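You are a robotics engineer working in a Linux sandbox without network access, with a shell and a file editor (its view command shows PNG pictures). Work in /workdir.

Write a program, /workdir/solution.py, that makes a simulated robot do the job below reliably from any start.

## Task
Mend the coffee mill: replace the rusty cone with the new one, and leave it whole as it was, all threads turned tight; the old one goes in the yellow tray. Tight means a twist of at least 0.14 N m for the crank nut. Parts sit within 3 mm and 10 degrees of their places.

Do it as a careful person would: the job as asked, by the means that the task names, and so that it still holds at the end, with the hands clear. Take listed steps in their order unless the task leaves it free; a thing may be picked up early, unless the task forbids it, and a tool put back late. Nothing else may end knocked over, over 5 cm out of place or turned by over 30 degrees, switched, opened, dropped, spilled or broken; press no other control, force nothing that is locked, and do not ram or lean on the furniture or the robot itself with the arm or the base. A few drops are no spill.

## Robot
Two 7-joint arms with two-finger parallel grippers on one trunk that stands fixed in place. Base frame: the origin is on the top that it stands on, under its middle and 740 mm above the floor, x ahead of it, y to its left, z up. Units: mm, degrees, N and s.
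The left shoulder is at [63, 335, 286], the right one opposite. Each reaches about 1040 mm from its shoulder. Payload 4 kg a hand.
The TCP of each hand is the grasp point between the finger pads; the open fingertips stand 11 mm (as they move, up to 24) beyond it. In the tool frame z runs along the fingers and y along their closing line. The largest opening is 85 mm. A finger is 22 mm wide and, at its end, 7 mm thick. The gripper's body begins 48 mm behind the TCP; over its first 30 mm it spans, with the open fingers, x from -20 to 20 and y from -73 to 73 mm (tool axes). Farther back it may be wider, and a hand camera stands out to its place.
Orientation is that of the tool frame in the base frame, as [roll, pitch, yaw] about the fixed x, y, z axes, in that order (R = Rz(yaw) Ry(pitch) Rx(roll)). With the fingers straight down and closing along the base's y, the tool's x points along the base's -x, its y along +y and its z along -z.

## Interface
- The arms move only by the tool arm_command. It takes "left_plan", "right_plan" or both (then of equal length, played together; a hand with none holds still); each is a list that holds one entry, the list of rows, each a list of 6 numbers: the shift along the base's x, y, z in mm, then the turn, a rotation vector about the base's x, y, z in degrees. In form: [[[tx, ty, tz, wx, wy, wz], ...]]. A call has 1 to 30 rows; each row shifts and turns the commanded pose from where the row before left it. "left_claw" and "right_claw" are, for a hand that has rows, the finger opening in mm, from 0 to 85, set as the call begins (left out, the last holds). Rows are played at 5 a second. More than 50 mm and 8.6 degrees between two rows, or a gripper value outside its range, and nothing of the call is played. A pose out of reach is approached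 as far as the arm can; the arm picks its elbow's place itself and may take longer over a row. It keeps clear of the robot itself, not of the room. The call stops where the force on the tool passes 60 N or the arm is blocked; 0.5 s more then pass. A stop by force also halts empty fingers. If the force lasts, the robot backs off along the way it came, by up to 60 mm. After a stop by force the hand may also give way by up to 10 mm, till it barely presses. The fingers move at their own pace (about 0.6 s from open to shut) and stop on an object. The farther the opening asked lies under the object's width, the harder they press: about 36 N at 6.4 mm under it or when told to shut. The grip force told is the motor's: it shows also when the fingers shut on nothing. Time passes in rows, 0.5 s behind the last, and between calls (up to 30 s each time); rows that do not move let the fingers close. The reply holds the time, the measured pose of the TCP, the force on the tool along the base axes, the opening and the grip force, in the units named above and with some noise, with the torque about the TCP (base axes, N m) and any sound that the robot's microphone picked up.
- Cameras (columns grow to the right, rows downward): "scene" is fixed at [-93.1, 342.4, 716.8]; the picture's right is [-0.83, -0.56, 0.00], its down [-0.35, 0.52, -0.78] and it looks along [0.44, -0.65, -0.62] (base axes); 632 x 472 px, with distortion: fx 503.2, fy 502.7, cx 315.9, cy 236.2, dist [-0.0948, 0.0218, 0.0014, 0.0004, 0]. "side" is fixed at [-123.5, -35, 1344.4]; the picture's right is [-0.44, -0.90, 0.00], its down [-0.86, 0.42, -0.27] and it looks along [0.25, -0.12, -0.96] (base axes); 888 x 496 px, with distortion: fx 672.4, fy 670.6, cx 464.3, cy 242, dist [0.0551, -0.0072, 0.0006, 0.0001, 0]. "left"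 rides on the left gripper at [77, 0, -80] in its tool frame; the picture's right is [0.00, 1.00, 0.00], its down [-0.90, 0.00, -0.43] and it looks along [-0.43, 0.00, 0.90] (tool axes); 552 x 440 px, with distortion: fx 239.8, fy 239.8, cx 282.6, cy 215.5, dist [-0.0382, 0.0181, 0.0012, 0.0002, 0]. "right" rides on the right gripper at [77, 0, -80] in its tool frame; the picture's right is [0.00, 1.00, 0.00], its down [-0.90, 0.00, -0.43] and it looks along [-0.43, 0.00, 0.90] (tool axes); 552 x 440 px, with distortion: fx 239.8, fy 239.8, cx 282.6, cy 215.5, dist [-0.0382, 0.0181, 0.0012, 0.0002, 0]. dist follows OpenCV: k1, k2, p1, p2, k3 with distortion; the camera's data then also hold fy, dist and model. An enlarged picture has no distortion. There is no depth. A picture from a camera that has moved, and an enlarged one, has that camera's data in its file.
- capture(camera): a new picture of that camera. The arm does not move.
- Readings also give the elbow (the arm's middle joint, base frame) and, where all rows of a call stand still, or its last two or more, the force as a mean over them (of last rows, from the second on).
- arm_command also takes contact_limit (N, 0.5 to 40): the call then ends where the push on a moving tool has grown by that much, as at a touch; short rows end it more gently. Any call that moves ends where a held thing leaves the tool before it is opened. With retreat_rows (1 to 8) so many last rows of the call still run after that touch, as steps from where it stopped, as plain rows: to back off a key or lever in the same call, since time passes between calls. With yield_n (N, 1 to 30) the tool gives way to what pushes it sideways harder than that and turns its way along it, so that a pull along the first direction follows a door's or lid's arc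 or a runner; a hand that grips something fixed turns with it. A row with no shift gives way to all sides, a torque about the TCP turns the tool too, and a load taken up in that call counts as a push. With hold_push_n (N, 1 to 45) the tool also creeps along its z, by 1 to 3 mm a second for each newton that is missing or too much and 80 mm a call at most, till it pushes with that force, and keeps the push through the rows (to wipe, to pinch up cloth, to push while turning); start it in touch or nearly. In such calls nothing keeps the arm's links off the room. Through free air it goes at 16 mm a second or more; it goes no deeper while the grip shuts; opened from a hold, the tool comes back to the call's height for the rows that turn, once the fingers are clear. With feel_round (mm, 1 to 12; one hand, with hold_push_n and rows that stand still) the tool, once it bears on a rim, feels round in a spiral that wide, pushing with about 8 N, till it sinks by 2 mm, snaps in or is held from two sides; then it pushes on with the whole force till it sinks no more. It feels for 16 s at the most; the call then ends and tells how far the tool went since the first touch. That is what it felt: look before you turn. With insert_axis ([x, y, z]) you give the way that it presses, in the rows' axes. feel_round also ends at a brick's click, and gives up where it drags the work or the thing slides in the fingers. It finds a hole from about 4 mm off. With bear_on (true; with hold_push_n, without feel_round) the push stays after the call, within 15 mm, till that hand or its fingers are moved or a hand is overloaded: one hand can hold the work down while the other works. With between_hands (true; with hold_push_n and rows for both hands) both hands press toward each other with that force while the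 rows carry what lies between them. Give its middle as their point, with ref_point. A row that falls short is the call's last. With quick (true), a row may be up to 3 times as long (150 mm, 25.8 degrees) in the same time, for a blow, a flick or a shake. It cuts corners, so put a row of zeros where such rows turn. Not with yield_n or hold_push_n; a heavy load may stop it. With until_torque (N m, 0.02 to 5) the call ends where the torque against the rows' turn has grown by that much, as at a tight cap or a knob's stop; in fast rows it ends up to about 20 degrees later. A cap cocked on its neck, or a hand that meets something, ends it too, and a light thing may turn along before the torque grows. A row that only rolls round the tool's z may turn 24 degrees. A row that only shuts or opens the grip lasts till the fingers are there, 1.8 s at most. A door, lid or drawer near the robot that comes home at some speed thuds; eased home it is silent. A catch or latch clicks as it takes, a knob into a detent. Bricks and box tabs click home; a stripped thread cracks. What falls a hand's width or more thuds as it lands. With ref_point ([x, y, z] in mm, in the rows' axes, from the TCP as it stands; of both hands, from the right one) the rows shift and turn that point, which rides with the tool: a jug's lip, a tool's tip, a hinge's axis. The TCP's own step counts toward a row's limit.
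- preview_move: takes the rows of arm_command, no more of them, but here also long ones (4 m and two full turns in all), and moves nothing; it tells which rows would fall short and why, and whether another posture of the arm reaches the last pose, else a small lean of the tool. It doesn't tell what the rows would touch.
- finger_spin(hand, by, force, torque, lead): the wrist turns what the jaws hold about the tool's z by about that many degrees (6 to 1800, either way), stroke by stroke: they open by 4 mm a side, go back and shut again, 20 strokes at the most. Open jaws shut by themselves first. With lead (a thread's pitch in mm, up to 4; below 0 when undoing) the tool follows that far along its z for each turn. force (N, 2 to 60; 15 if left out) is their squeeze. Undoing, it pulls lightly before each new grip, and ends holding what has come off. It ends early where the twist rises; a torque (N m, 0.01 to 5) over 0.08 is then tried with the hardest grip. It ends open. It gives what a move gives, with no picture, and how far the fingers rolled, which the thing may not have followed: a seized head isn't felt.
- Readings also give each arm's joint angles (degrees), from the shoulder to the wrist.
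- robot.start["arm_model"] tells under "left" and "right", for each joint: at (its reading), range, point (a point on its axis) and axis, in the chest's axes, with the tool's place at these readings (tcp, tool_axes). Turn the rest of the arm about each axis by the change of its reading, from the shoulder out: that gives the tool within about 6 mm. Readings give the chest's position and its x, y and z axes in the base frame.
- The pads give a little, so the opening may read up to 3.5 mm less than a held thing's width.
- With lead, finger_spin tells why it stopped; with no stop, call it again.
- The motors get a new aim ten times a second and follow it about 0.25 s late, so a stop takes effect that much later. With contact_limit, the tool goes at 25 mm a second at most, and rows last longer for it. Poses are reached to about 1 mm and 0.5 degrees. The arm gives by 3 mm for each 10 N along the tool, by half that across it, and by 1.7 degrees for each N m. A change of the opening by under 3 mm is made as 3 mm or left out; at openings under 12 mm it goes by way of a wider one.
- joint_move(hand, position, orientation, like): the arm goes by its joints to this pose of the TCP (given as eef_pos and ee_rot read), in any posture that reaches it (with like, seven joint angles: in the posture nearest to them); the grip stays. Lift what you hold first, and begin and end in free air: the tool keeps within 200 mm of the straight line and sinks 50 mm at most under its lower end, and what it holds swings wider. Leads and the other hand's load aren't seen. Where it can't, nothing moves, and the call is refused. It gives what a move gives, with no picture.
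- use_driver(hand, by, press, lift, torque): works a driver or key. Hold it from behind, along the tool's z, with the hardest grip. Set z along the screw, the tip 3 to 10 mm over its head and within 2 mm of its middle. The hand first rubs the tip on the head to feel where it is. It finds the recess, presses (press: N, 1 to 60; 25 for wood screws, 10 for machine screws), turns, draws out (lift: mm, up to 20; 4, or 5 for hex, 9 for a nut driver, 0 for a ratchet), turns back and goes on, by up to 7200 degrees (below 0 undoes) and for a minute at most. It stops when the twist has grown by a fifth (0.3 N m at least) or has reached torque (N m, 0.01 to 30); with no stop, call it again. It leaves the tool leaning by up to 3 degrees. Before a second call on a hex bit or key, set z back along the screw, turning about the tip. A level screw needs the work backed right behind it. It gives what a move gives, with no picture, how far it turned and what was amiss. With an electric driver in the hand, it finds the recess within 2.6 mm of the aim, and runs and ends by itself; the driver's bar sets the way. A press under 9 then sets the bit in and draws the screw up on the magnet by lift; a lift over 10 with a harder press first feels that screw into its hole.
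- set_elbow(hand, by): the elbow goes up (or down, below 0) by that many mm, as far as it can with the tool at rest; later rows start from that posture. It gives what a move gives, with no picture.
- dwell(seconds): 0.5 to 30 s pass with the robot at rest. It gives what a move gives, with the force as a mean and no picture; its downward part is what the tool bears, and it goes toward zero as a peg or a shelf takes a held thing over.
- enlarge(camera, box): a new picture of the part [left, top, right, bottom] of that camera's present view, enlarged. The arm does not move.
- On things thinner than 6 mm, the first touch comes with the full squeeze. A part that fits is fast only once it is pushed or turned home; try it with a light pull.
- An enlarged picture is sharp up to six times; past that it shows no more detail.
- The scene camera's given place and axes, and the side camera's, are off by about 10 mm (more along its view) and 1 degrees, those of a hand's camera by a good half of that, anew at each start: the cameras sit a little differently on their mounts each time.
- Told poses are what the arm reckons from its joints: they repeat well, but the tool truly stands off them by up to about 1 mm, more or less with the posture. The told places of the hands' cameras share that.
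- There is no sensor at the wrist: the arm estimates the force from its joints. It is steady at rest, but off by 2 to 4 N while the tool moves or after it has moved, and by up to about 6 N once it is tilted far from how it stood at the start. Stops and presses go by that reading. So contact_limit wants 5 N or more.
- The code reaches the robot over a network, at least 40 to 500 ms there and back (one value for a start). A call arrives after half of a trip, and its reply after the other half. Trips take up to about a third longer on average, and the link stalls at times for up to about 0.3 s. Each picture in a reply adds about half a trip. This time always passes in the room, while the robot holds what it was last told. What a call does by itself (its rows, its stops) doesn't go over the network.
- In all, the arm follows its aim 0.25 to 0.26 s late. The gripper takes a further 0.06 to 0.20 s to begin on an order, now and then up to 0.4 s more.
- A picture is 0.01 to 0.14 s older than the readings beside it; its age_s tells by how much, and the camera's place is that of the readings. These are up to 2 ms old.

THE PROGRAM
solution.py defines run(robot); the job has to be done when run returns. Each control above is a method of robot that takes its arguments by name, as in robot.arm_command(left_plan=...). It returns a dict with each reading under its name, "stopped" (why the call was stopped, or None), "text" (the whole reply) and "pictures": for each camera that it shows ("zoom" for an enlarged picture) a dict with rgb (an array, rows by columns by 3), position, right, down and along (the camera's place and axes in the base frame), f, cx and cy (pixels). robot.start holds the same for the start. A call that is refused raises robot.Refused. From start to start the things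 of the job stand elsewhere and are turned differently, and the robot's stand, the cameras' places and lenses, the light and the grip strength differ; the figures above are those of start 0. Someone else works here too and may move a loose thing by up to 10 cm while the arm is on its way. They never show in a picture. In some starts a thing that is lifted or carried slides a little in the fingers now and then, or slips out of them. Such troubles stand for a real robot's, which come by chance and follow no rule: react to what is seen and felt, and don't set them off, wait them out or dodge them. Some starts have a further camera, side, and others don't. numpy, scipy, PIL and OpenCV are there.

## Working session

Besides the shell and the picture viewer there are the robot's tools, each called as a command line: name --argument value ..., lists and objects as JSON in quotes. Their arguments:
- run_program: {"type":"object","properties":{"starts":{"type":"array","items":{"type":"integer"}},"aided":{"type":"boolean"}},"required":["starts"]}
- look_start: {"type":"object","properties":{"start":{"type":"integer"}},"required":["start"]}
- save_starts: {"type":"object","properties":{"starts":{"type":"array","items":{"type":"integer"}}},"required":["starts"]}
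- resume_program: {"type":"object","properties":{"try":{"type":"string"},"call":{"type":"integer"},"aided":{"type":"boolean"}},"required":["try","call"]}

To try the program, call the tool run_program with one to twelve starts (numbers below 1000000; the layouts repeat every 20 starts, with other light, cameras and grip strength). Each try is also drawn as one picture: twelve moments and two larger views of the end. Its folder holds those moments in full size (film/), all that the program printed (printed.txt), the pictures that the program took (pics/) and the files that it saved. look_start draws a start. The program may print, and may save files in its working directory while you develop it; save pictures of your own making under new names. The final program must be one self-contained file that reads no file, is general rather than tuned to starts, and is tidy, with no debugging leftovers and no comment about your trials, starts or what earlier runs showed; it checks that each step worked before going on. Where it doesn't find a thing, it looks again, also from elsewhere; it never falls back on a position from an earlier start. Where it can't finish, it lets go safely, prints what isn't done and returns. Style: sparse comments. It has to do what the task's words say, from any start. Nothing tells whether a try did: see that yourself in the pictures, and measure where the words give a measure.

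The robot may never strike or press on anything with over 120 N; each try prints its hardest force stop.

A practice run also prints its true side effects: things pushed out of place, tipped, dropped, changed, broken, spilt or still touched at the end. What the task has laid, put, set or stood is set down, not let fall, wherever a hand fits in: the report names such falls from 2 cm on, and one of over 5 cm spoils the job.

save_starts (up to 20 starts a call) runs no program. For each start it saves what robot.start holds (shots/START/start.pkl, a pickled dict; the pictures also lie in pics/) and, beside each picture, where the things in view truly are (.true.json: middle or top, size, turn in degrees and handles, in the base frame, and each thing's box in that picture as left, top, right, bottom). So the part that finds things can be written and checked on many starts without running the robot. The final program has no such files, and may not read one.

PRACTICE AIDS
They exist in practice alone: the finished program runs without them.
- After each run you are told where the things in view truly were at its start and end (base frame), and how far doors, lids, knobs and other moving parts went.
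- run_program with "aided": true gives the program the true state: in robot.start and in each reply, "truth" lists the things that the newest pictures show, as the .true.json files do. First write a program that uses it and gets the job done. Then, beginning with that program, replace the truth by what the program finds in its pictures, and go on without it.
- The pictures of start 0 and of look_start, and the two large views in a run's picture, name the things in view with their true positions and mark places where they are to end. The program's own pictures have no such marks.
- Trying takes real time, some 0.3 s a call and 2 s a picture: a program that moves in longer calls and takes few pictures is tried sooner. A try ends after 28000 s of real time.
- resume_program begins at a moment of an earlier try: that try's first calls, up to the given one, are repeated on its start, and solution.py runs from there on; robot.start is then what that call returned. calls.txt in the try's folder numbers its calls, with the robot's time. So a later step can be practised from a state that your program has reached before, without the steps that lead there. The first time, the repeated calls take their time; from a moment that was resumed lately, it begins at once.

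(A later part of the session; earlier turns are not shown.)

run_program --starts '[1,5,8]' --aided true

```text
start 1: the program ran to its end; ended at 706 s after 414 calls; force stops 0; side effects: none; picture: runs/019_start1/film.png
truly, at the start (base frame, mm): coffee mill middle [187.0, 28.0, 63.0], turned -80.0 degrees; new cone middle [265.0, 142.0, 17.0], turned -106.0 degrees; bridge bar middle [187.0, 28.0, 93.0], turned -80.0 degrees; mill crank middle [147.0, 21.0, 121.0], turned -170.0 degrees; crank nut middle [187.0, 28.0, 125.0], turned -80.0 degrees; rusty cone middle [187.0, 28.0, 67.0], turned -80.0 degrees; scrap top [264.0, -216.0, 4.0], turned -125.0 degrees; fondue lid middle [497.0, 242.0, 15.0], turned -90.0 degrees; leaflet middle [494.0, -172.0, 133.0], turned -99.0 degrees; yellow fondue fork middle [476.0, 399.0, 15.0], turned 0.0 degrees; white fondue fork middle [512.0, 399.0, 15.0], turned 0.0 degrees; blue fondue fork middle [548.0, 399.0, 15.0], turned 0.0 degrees; splash guard middle [622.0, 212.0, 12.0], turned -90.0 degrees; green fondue fork middle [584.0, 399.0, 15.0], turned 0.0 degrees; fork rest middle [532.0, 392.0, 6.0], turned -90.0 degrees; yellow tray middle [264.0, -216.0, 11.0], turned -125.0 degrees
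truly, at the end (base frame, mm): coffee mill middle [187.0, 28.0, 63.0], turned -80.0 degrees; new cone middle [187.0, 28.0, 67.0], turned -79.0 degrees; bridge bar middle [187.0, 28.0, 93.0], turned -80.0 degrees; mill crank middle [148.0, 21.0, 121.0], turned -171.0 degrees; crank nut middle [187.0, 28.0, 125.0], turned -59.0 degrees; rusty cone middle [264.0, -215.0, 21.0], turned 77.0 degrees; scrap top [264.0, -216.0, 4.0], turned -125.0 degrees; yellow tray middle [264.0, -216.0, 11.0], turned -125.0 degrees; leaflet middle [494.0, -172.0, 133.0], turned -99.0 degrees
#160 t=222 Trouble: the spot is taken.
#188 t=253 Trouble: the crank has shifted in the fingers.
#360 t=525 Trouble: the right arm stopped: out of reach.
#375 t=606 Trouble: the right arm stopped: out of reach.
#404 t=684 The nut stands at 114.5 mm and has borne 0.35 N m.
#412 t=703 The mill is mended.
real 782 cpu 46

start 5: the program ran to its end; ended at 643 s after 573 calls; force stops 0; side effects: none; picture: runs/019_start5/film.png
truly, at the start (base frame, mm): coffee mill middle [181.0, -24.0, 63.0], turned -87.0 degrees; new cone middle [304.0, 174.0, 17.0], turned 15.0 degrees; bridge bar middle [181.0, -24.0, 93.0], turned -87.0 degrees; mill crank middle [141.0, -26.0, 121.0], turned -177.0 degrees; crank nut middle [181.0, -24.0, 125.0], turned -87.0 degrees; rusty cone middle [181.0, -24.0, 67.0], turned -87.0 degrees; scrap top [203.0, -238.0, 4.0], turned -117.0 degrees; leaflet middle [465.0, -158.0, 133.0], turned -105.0 degrees; fondue lid middle [447.0, 192.0, 15.0], turned -90.0 degrees; splash guard middle [572.0, 162.0, 12.0], turned -90.0 degrees; yellow fondue fork middle [426.0, 349.0, 15.0], turned 0.0 degrees; white fondue fork middle [462.0, 349.0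, 15.0], turned 0.0 degrees; blue fondue fork middle [498.0, 349.0, 15.0], turned 0.0 degrees; green fondue fork middle [534.0, 349.0, 15.0], turned 0.0 degrees; fork rest middle [482.0, 342.0, 6.0], turned -90.0 degrees; fondue pot middle [652.0, 297.0, 28.0], turned -90.0 degrees
truly, at the end (base frame, mm): coffee mill middle [181.0, -24.0, 63.0], turned -87.0 degrees; new cone middle [181.0, -24.0, 67.0], turned 35.0 degrees; bridge bar middle [182.0, -23.0, 93.0], turned -87.0 degrees; mill crank middle [141.0, -26.0, 119.0], turned -177.0 degrees; crank nut middle [181.0, -24.0, 126.0], turned -48.0 degrees; rusty cone middle [203.0, -241.0, 21.0], turned -110.0 degrees; scrap top [203.0, -238.0, 4.0], turned -117.0 degrees; yellow tray middle [203.0, -238.0, 11.0], turned -117.0 degrees; leaflet middle [465.0, -158.0, 133.0], turned -105.0 degrees; fondue lid middle [447.0, 192.0, 15.0], turned -90.0 degrees; yellow fondue fork middle [426.0, 349.0, 15.0], turned 0.0 degrees
#240 t=339 Trouble: the rusty cone has shifted in the fingers.
#355 t=610 Trouble: the left arm stopped: out of reach.
#373 t=610 Trouble: the left arm has no clear way.
#391 t=610 Trouble: the left arm has no clear way.
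#409 t=610 Trouble: the left arm has no clear way.
#427 t=610 Trouble: the left arm has no clear way.
#445 t=610 Trouble: the left arm has no clear way.
#463 t=610 Trouble: the left arm has no clear way.
#481 t=610 Trouble: the left arm has no clear way.
#499 t=610 Trouble: the left arm has no clear way.
#517 t=610 Trouble: the left arm has no clear way.
#535 t=610 Trouble: the left arm has no clear way.
#553 t=610 Trouble: the left arm has no clear way.
#571 t=610 Trouble: the left arm has no clear way.
#571 t=610 Stopping, as too much went wrong. Not done: tighten the nut.
real 723 cpu 40

start 8: the program ran to its end; ended at 2696 s after 1399 calls; force stops 0; side effects: none; picture: runs/019_start8/film.png
truly, at the start (base frame, mm): coffee mill middle [158.0, -54.0, 63.0], turned -105.0 degrees; new cone middle [290.0, 0.0, 17.0], turned -104.0 degrees; bridge bar middle [158.0, -54.0, 93.0], turned -105.0 degrees; mill crank middle [119.0, -44.0, 121.0], turned 166.0 degrees; crank nut middle [158.0, -54.0, 125.0], turned -105.0 degrees; rusty cone middle [158.0, -54.0, 67.0], turned -105.0 degrees; scrap top [309.0, -286.0, 4.0], turned -92.0 degrees; leaflet middle [543.0, -193.0, 133.0], turned -105.0 degrees; splash guard middle [622.0, 112.0, 12.0], turned -90.0 degrees; fondue lid middle [497.0, 142.0, 15.0], turned -90.0 degrees; yellow tray middle [309.0, -286.0, 11.0], turned -92.0 degrees; blue fondue fork middle [548.0, 299.0, 15.0], turned 0.0 degrees; white fondue fork middle [512.0, 299.0, 15.0], turned 0.0 degrees; green fondue fork middle [584.0, 299.0, 15.0], turned 0.0 degrees; yellow fondue fork middle [476.0, 299.0, 15.0], turned 0.0 degrees; fondue pot middle [702.0, 247.0, 28.0], turned -90.0 degrees
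truly, at the end (base frame, mm): coffee mill middle [158.0, -54.0, 63.0], turned -104.0 degrees; new cone middle [158.0, -55.0, 67.0], turned -144.0 degrees; bridge bar middle [158.0, -54.0, 93.0], turned -104.0 degrees; mill crank middle [120.0, -43.0, 121.0], turned 163.0 degrees; crank nut middle [158.0, -54.0, 125.0], turned 161.0 degrees; rusty cone middle [309.0, -287.0, 21.0], turned 170.0 degrees; scrap top [309.0, -286.0, 4.0], turned -92.0 degrees; yellow tray middle [309.0, -286.0, 11.0], turned -92.0 degrees; leaflet middle [543.0, -193.0, 133.0], turned -105.0 degrees
#193 t=304 Trouble: the crank has shifted in the fingers.
#306 t=474 Trouble: the crank slipped out of the fingers.
#308 t=477 Looking for the crank.
#355 t=575 Looking for the crank.
#396 t=657 Looking for the crank.
#438 t=741 Looking for the crank.
#482 t=825 Looking for the crank.
#527 t=910 Looking for the crank.
#569 t=993 Looking for the crank.
#610 t=1073 Looking for the crank.
#654 t=1155 Looking for the crank.
#697 t=1238 Looking for the crank.
#738 t=1319 Looking for the crank.
#781 t=1400 Looking for the crank.
#822 t=1481 Looking for the crank.
#855 t=1547 Trouble: the crank slipped out of the fingers.
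#857 t=1550 Looking for the crank.
#900 t=1639 Looking for the crank.
#941 t=1717 Looking for the crank.
#985 t=1799 Looking for the crank.
#1027 t=1879 Looking for the crank.
#1070 t=1959 Looking for the crank.
#1111 t=2036 Looking for the crank.
#1149 t=2108 Trouble: the crank has shifted in the fingers.
#1151 t=2110 Trouble: the crank slipped out of the fingers.
#1153 t=2113 Looking for the crank.
#1186 t=2177 Trouble: the crank slipped out of the fingers.
#1188 t=2180 Looking for the crank.
#1275 t=2344 Trouble: the crank slipped out of the fingers.
#1277 t=2348 Looking for the crank.
#1392 t=2685 The nut stands at 114.3 mm and has borne 0.35 N m.
#1397 t=2692 The mill is mended.
real 2869 cpu 722
```

```bash
cd /workdir; grep -n -B8 -A6 "out of reach" runs/019_start1/trace.txt | cut -c1-330 | head -70; echo ======; grep -n -B6 -A3 "arm stopped" runs/019_start5/trace.txt | cut -c1-420 | head -30; grep -n preview runs/019_start5/trace.txt | cut -c1-400 | head -4
```

```text
1-#1 t=0    arm_command right {'right_plan': 4} [278.0, -163.1, 450.0] [179.9, 0.1, -180.0] F [-1.0, -0.9, 1.3] M -0.05 w 85.3 el [33.9, -354.9, 705.2] q7 143.1  []
2-#2 t=2    arm_command left {'left_plan': 6} [318.7, 234.3, 449.6] [-179.9, 0.3, -179.9] F [-0.3, 1.8, -0.1] M 0.06 w 85.3 el [12.1, 284.0, 701.0] q7 172.0  []
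3-#3 t=4    arm_command left {'left_plan': 30} [330.1, 172.7, 449.7] [-179.0, -7.6, -6.0] F [-0.9, 1.3, 1.1] M -0.05 w 85.3 el [7.8, 100.0, 635.0] q7 20.7  []
4-#4 t=10    arm_command left {'left_plan': 4} [330.0, 170.3, 450.4] [-179.8, -7.9, -0.1] F [1.1, -0.4, 1.0] M -0.03 w 85.3 el [4.1, 105.1, 637.1] q7 13.5  []
5:#5 t=12    set_elbow left {'by': 200} [330.1, 170.0, 450.2] [-180.0, -7.9, -0.1] F [-1.6, 0.8, -0.2] M 0.0 w 85.3 el [7.0, 301.0, 702.0] q7 -23.3  ['left hand out of reach, approached as far as the arm can: row 1']
6-#6 t=14    arm_command right {'right_plan': 30} [328.6, -170.3, 450.1] [179.1, -7.7, 6.0] F [-1.3, 0.4, 1.5] M -0.09 w 85.3 el [32.8, -346.9, 705.1] q7 -27.2  []
7-#7 t=20    arm_command right {'right_plan': 4} [330.2, -170.7, 450.3] [179.8, -7.9, 0.1] F [-0.1, -1.2, 1.4] M 0.02 w 85.3 el [32.8, -346.9, 705.1] q7 -33.1  []
8-#8 t=22    arm_command left {'left_plan': 1, 'left_claw': 85.0} [330.1, 170.0, 450.3] [-179.9, -7.9, -0.1] F [-1.5, 0.7, -0.1] M -0.01 w 85.3 el [7.0, 301.0, 702.0] q7 -23.4  []
9-#12 t=23    arm_command left {'left_plan': 1, 'left_claw': 30.0} [330.1, 170.0, 450.2] [-179.9, -7.9, -0.1] F [-1.6, 0.7, -0.1] M -0.02 w 30.2 el [7.0, 301.0, 702.0] q7 -23.4  []
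10-#14 t=24    arm_command left {'left_plan': 1, 'left_claw': 85.0} [330.1, 170.0, 450.2] [-179.9, -7.9, -0.1] F [-1.6, 0.8, -0.2] M -0.01 w 85.0 el [7.0, 301.0, 702.0] q7 -23.4  []
11-#14 t=26 cal left True [-0.76 -3.79 -9.16] [-0.68  0.3  -0.83] [0.73, 0.78, 0.77]
--
15-#27 t=31 cal right True [-1.35  0.33 11.82] [-0.79  0.21  0.06] [0.72, 0.75, 0.78]
16-#34 t=31 examine mill q=0.64 col=0.83 (183.7,26.7,0.3 y100.0 l0.0) from (184.8,28.8,0.0 y100.0 l0.0) TRUE [187.0, 28.0, 63.0] y-80.0 t0
17-#35 t=31 examine tray q=0.53 col=0.90 (261.5,-218.2,0.0 y55.4 l0.0) from (264.0,-216.0,0.0 y55.0 l0.0) TRUE [264.0, -216.0, 4.0] y-125.0 tNone
18-#36 t=31 examine new cone q=0.53 col=0.95 (261.7,141.1,-0.0 y51.3 l0.0) from (261.6,142.1,0.0 y20.0 l0.0) TRUE [265.0, 142.0, 17.0] y-106.0 t0
19-#38 t=31    arm_command left {'left_plan': 21} [106.8, 600.4, 450.1] [179.6, -0.2, 80.0] F [-1.7, -0.7, -0.7] M -0.01 w 85.0 el [46.1, 296.1, 705.1] q7 0.1  []
20-#40 t=48    arm_command right {'right_plan': 12, 'right_claw': 85.0} [182.7, 27.2, 235.5] [-179.7, -0.1, 0.7] F [0.1, 0.1, 0.4] M 0.04 w 85.3 el [139.8, -248.9, 690.9] q7 -79.3  []
21-#41 t=51 examine mill q=0.55 col=0.94 (185.7,28.0,-0.3 y-79.8 l0.0) from (183.7,26.7,0.3 y-80.0 l0.0) TRUE [187.0, 28.0, 63.0] y-80.0 t0
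22-#44 t=51    arm_command right {'right_plan': 27, 'right_claw': 85.0} [186.7, 26.6, 235.4] [179.8, -0.1, 140.6] F [-1.3, -0.4, -0.5] M 0.03 w 85.3 el [214.0, -261.0, 671.0] q7 46.3  []
23:#45 t=58    set_elbow right {'by': 200} [186.4, 26.8, 235.3] [179.9, -0.1, 140.7] F [-0.9, -0.2, 1.7] M -0.01 w 85.3 el [158.2, -252.9, 687.9] q7 57.8  ['right hand out of reach, approached as far as the arm can: row 1']
24-#46 t=59 examine mill q=0.63 col=0.94 (187.8,26.8,-0.8 y-80.0 l0.0) from (185.7,28.0,-0.3 y-79.8 l0.0) TRUE [187.0, 28.0, 63.0] y-80.0 t0
25-#49 t=59    arm_command right {'right_plan': 14, 'right_claw': 85.0} [187.8, 27.3, 235.1] [179.9, 0.2, 70.5] F [0.2, -0.5, 1.2] M 0.07 w 85.3 el [135.0, -244.0, 690.9] q7 -7.2  []
26-#50 t=63 examine mill q=0.61 col=0.94 (186.5,27.0,-0.8 y-80.1 l0.0) from (187.8,26.8,-0.8 y-80.0 l0.0) TRUE [187.0, 28.0, 63.0] y-80.0 t0
27-#51 t=63 cal right 0 [-1.44  0.8  11.6 ] [-0.45  0.25  0.04] [0.73, 0.75, 0.76]
28-#51 t=63 mill (186.7,27.8,-0.7 y-79.9 l0.0) crank (0.0,-0.0,102.0 y-90.3 l0.0)
29-#53 t=63    arm_command right {'right_plan': 2, 'right_claw': 39.0} [186.6, 27.7, 190.5] [-179.9, -0.3, 70.5] F [-1.3, -0.3, 0.4] M 0.08 w 39.6 el [147.0, -225.1, 684.0] q7 -9.1  []
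--
125-#151 t=206    arm_command right {'right_plan': 9} [186.7, 28.7, 146.8] [-179.7, 0.2, -24.6] F [-0.5, -0.8, 0.8] M -0.05 w 38.9 el [-52.1, -98.0, 617.9] q7 -50.7  []
126-#152 t=209    arm_command right {'right_plan': 1} [187.1, 28.7, 146.7] [-179.8, 0.2, -24.3] F [0.1, -0.8, 1.5] M -0.05 w 38.9 el [-52.2, -97.0, 618.2] q7 -50.5  []
127-#153 t=210    arm_command right {'right_plan': 1, 'right_claw': 0.0} [186.9, 28.0, 146.4] [-179.9, 0.2, -24.2] F [-1.6, -1.4, 2.1] M -0.04 w 25.2 el [-50.9, -97.2, 618.0] q7 -50.4  []
128-#154 t=211    arm_command right {'right_plan': 10} [187.7, 28.0, 147.7] [-179.9, 0.1, 165.6] F [-2.4, -1.0, -0.8] M 0.03 w 24.8 el [315.0, -220.1, 602.0] q7 49.3  []
129-#155 t=214    arm_command right {'right_plan': 5} [186.8, 27.6, 151.4] [180.0, 0.1, 165.7] F [-0.2, -0.2, -0.1] M -0.06 w 24.8 el [312.9, -222.0, 604.0] q7 49.6  []
130-#156 t=216    arm_command right {'right_plan': 3, 'contact_limit': 12} [187.3, 28.0, 160.6] [180.0, 0.1, 165.6] F [-1.6, -0.2, -0.4] M 0.02 w 24.8 el [311.0, -226.0, 606.8] q7 50.5  []
131-#156 t=217 plan crank nut (186.0,27.7,124.4 y-80.0 l0.0) right mid [ 0.   0.  10.5] at [ 0.8 -0.  16.5] w 26.5 42 picktilt 0 aside (166.9,168.1,0.0 y-120.0 l0.0) puttilt 0
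132-#158 t=217    arm_command right {'right_plan': 9} [166.7, 167.4, 96.4] [-179.8, 0.3, 125.8] F [-1.3, -1.1, 1.3] M -0.02 w 24.8 el [277.1, -86.0, 552.0] q7 13.6  []
133:#159 t=220    set_elbow right {'by': 200} [166.7, 167.6, 97.3] [-179.9, 0.2, 125.8] F [-0.7, 0.1, 1.6] M -0.03 w 24.8 el [143.2, -72.0, 608.1] q7 43.0  ['right hand out of reach, approached as far as the arm can: row 1']
134-#160 t=222 >> Trouble: the spot is taken.
135-#160 t=222 plan crank nut (186.0,27.7,124.4 y-80.0 l0.0) right mid [ 0.   0.  10.5] at [ 0.8 -0.  16.5] w 26.5 42 picktilt 0 aside (326.9,68.1,0.0 y180.0 l0.0) puttilt 0
136-#162 t=222    arm_command right {'right_plan': 12} [326.9, 67.7, 96.5] [-179.9, -0.1, 66.0] F [-2.4, -0.3, 0.4] M -0.05 w 24.8 el [185.0, -111.0, 622.8] q7 16.4  []
137-#164 t=225    arm_command right {'right_plan': 2} [326.9, 67.2, 61.5] [-179.9, -0.1, 65.5] F [-2.2, 0.7, -0.3] M 0.07 w 24.8 el [197.1, -95.1, 607.1] q7 16.4  []
138-#165 t=226 hold crank nut ok=True q=0.71 shift [-0.49 -0.01 -1.07] turn [0.  0.2 0. ] (327.0,67.6,35.5 y179.8 l0.4) TRUE [327.0, 67.0, 45.0] y-1.0 t0
139-#166 t=226    arm_command right {'right_plan': 1} [327.3, 67.2, 56.0] [-179.9, 0.0, 65.5] F [-1.0, -0.8, 0.2] M 0.08 w 24.8 el [199.0, -92.0, 604.0] q7 16.5  []
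--
329-#351 t=454 examine crank nut q=0.54 col=0.94 (187.1,27.8,120.6 y131.1 l0.0) from (187.1,28.0,120.6 y130.0 l0.0) TRUE [187.0, 28.0, 131.0] y-58.0 t0
330-#353 t=454    arm_command right {'right_plan': 3, 'right_claw': 39.0} [187.1, 28.3, 196.5] [-179.9, 0.1, 70.3] F [-1.9, 0.7, 1.0] M 0.02 w 38.9 el [112.9, -216.8, 688.1] q7 -1.3  []
331-#354 t=455 examine mill q=0.63 col=0.83 (187.0,27.8,-0.5 y-80.0 l0.0) from (187.1,28.0,-0.4 y-80.0 l0.0) TRUE [187.0, 28.0, 63.0] y-80.0 t0
332-#355 t=455    arm_command right {'right_plan': 1} [187.1, 28.2, 168.5] [-179.9, 0.1, 70.2] F [-1.0, 0.2, 1.3] M 0.04 w 38.9 el [119.9, -201.0, 681.8] q7 -1.7  []
333-#357 t=456    arm_command right {'right_plan': 6, 'contact_limit': 10} [186.4, 27.8, 146.6] [-179.9, 0.1, 70.2] F [-2.2, -0.6, 0.5] M 0.07 w 38.9 el [125.2, -187.1, 676.0] q7 -2.1  []
334-#357 t=458 nut 120.66 TRUE [187.0, 28.0, 131.0] y-58.0 t0
335-#358 t=458    finger_spin right {'by': 900.0, 'lead': 1.0, 'force': 30, 'torque': 0.35000000000000003} [186.2, 28.0, 143.3] [180.0, 0.4, -109.5] F [-1.1, -0.7, 0.0] M -0.08 w 39.6 el [62.9, -163.0, 672.1] q7 -164.5  ['fingers rolled: 900.0', 'strokes: 6']
336-#359 t=522    arm_command right {'right_plan': 1, 'right_claw': 39.0} [186.2, 28.0, 143.3] [180.0, 0.4, -109.5] F [-1.1, -0.7, -0.1] M -0.07 w 39.6 el [62.9, -163.0, 672.1] q7 -164.5  []
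337:#360 t=523    arm_command right {'right_plan': 8} [186.1, 28.4, 143.7] [179.9, 0.4, -155.5] F [-1.0, -0.3, 0.2] M -0.05 w 39.6 el [-80.1, -75.1, 590.0] q7 -175.5  ["right hand out of reach, approached as far as the arm can: row 3 (row 3: the arm would meet the robot's body; short by 0.0 mm and 22.0 degrees)"]
338:#360 t=525 >> Trouble: the right arm stopped: out of reach.
339-#361 t=525   preview right hand would fall short: row 2 (row 2: the arm would meet the robot's body; short by 14.0 mm and 0.0 degrees; another posture of the arm reaches the last pose)
340-#362 t=525   preview right hand would fall short: row 2 (row 2: the arm would meet the robot's body; short by 14.0 mm and 0.0 degrees; another posture of the arm reaches the last pose)
341-#363 t=525   preview right hand would fall short: row 2 (row 2: the arm would meet the robot's body; short by 14.0 mm and 0.0 degrees; another posture of the arm reaches the last pose)
342-#365 t=525    arm_command right {'right_plan': 30, 'right_claw': 39.0} [186.3, 28.2, 185.1] [179.8, -0.2, 23.2] F [-1.0, 0.0, 0.4] M -0.05 w 39.6 el [45.0, -183.0, 680.2] q7 -32.0  []
343-#366 t=532    arm_command right {'right_plan': 13, 'right_claw': 39.0} [186.4, 27.8, 195.9] [179.8, -0.3, 70.5] F [-1.5, 1.1, 0.7] M -0.05 w 39.6 el [63.9, -201.0, 686.0] q7 9.9  []
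344-#367 t=535 examine mill q=0.64 col=0.83 (187.0,28.0,-0.5 y-80.0 l0.0) from (187.0,27.8,-0.5 y-80.0 l0.0) TRUE [187.0, 28.0, 63.0] y-80.0 t0
345-#368 t=535    arm_command right {'right_plan': 1} [186.5, 27.9, 167.5] [179.8, -0.2, 70.5] F [-0.6, -2.0, 0.8] M -0.01 w 39.6 el [66.9, -181.9, 680.0] q7 11.3  []
346-#369 t=536    arm_command right {'right_plan': 1} [186.3, 27.8, 169.2] [179.8, -0.3, 70.5] F [-1.0, -1.5, 1.4] M -0.04 w 39.6 el [67.0, -184.0, 679.9] q7 11.2  []
347-#370 t=537    arm_command right {'right_plan': 1} [187.3, 27.5, 168.0] [179.8, -0.3, 70.5] F [-0.3, -0.3, 1.5] M -0.03 w 39.6 el [63.9, -180.9, 678.9] q7 12.3  []
348-#372 t=538    arm_command right {'right_plan': 7, 'contact_limit': 10} [187.6, 27.5, 143.7] [179.8, -0.2, 70.5] F [0.0, 0.4, 1.5] M 0.1 w 39.6 el [67.1, -163.9, 672.9] q7 13.8  []
349-#372 t=540 nut 118.27 TRUE [187.0, 28.0, 128.0] y138.0 t0
350-#373 t=540    finger_spin right {'by': 900.0, 'lead': 1.0, 'force': 30, 'torque': 0.35000000000000003} [186.7, 27.5, 141.0] [180.0, -0.2, -109.6] F [-1.0, -0.8, 0.7] M 0.01 w 37.4 el [53.9, -155.0, 667.9] q7 -162.3  ['fingers rolled: 900.0', 'strokes: 6']
351-#374 t=604    arm_command right {'right_plan': 1, 'right_claw': 39.0} [186.7, 27.5, 140.9] [180.0, -0.2, -109.6] F [-0.9, -0.9, 0.5] M -0.02 w 37.4 el [53.9, -155.0, 667.9] q7 -162.3  []
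352:#375 t=604    arm_command right {'right_plan': 8} [186.5, 27.9, 140.8] [-179.9, -0.3, -155.5] F [-0.5, 0.0, 0.6] M 0.04 w 37.4 el [-75.1, -73.1, 590.0] q7 -175.8  ["right hand out of reach, approached as far as the arm can: row 3 (row 3: the arm would meet the robot's body; short by 0.0 mm and 22.0 degrees)"]
353:#375 t=606 >> Trouble: the right arm stopped: out of reach.
354-#376 t=606   preview right hand would fall short: row 2 (row 2: the arm would meet the robot's body; short by 20.0 mm and 0.0 degrees; another posture of the arm reaches the last pose)
======
325-#350 t=539    arm_command left {'left_plan': 1} [181.3, -23.2, 167.8] [-179.9, -0.2, -71.0] F [0.3, 0.6, 0.1] M 0.08 w 40.0 el [49.0, 179.9, 679.0] q7 15.4  []
326-#352 t=540    arm_command left {'left_plan': 7, 'contact_limit': 10} [181.2, -23.8, 143.8] [-179.9, -0.2, -71.0] F [0.8, -0.9, -0.6] M 0.14 w 40.0 el [51.9, 162.9, 672.1] q7 17.2  []
327-#352 t=543 nut 118.79 TRUE [181.0, -24.0, 128.0] y141.0 t0
328-#353 t=543    finger_spin left {'by': 900.0, 'lead': 1.0, 'force': 30, 'torque': 0.35000000000000003} [181.4, -23.9, 140.9] [-179.8, 0.3, 109.0] F [-0.6, -0.8, 0.6] M 0.04 w 38.7 el [308.1, 218.7, 607.9] q7 134.4  ['fingers rolled: 900.0', 'strokes: 6']
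329-#354 t=607    arm_command left {'left_plan': 1, 'left_claw': 39.0} [181.4, -23.8, 140.8] [-179.8, 0.3, 109.0] F [-0.9, -0.7, 0.5] M 0.07 w 38.7 el [308.1, 218.7, 607.9] q7 134.4  []
330-#355 t=608    arm_command left {'left_plan': 8} [178.7, -23.1, 140.3] [180.0, 0.3, 34.5] F [1.2, 0.8, -1.4] M 0.02 w 38.7 el [421.0, 113.0, 299.2] q7 175.3  ['left hand out of reach, approached as far as the arm can: row 4 (row 4: joint 6, 7 at its end (1 is at the shoulder); short by 2.0 mm and 15.0 degrees)']
331:#355 t=610 >> Trouble: the left arm stopped: out of reach.
332-#356 t=610   preview left hand would fall short: row 4, 5, 6, 7, 8, 9, 10, 11, 12, 13, 14, 15, 16, 17, 18, 19 (row 4: joint 6, 7 at its end (1 is at the shoulder); short by 14.0 mm and 1.0 degrees; another posture of the arm reaches the last pose)
333-#357 t=610   preview left hand would fall short: row 4, 5, 6, 7, 8, 9, 10, 11, 12, 13, 14, 15, 16, 17, 18, 19, 20 (row 4: joint 6, 7 at its end (1 is at the shoulder); short by 8.0 mm and 1.0 degrees; another posture of the arm reaches the last pose)
334-#358 t=610   preview left hand would fall short: row 4, 5, 6, 7, 8, 9, 10, 11, 12, 13, 14, 15, 16, 17, 18, 19 (row 4: joint 6, 7 at its end (1 is at the shoulder); short by 15.0 mm and 1.0 degrees; another posture of the arm reaches the last pose)
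332:#356 t=610   preview left hand would fall short: row 4, 5, 6, 7, 8, 9, 10, 11, 12, 13, 14, 15, 16, 17, 18, 19 (row 4: joint 6, 7 at its end (1 is at the shoulder); short by 14.0 mm and 1.0 degrees; another posture of the arm reaches the last pose)
333:#357 t=610   preview left hand would fall short: row 4, 5, 6, 7, 8, 9, 10, 11, 12, 13, 14, 15, 16, 17, 18, 19, 20 (row 4: joint 6, 7 at its end (1 is at the shoulder); short by 8.0 mm and 1.0 degrees; another posture of the arm reaches the last pose)
334:#358 t=610   preview left hand would fall short: row 4, 5, 6, 7, 8, 9, 10, 11, 12, 13, 14, 15, 16, 17, 18, 19 (row 4: joint 6, 7 at its end (1 is at the shoulder); short by 15.0 mm and 1.0 degrees; another posture of the arm reaches the last pose)
335:#359 t=610   preview left hand would fall short: row 4, 5, 6, 7, 8, 9, 10, 11, 12, 13, 14, 15, 16, 17, 18 (row 4: joint 6, 7 at its end (1 is at the shoulder); short by 3.0 mm and 4.0 degrees; another posture of the arm reaches the last pose)
```

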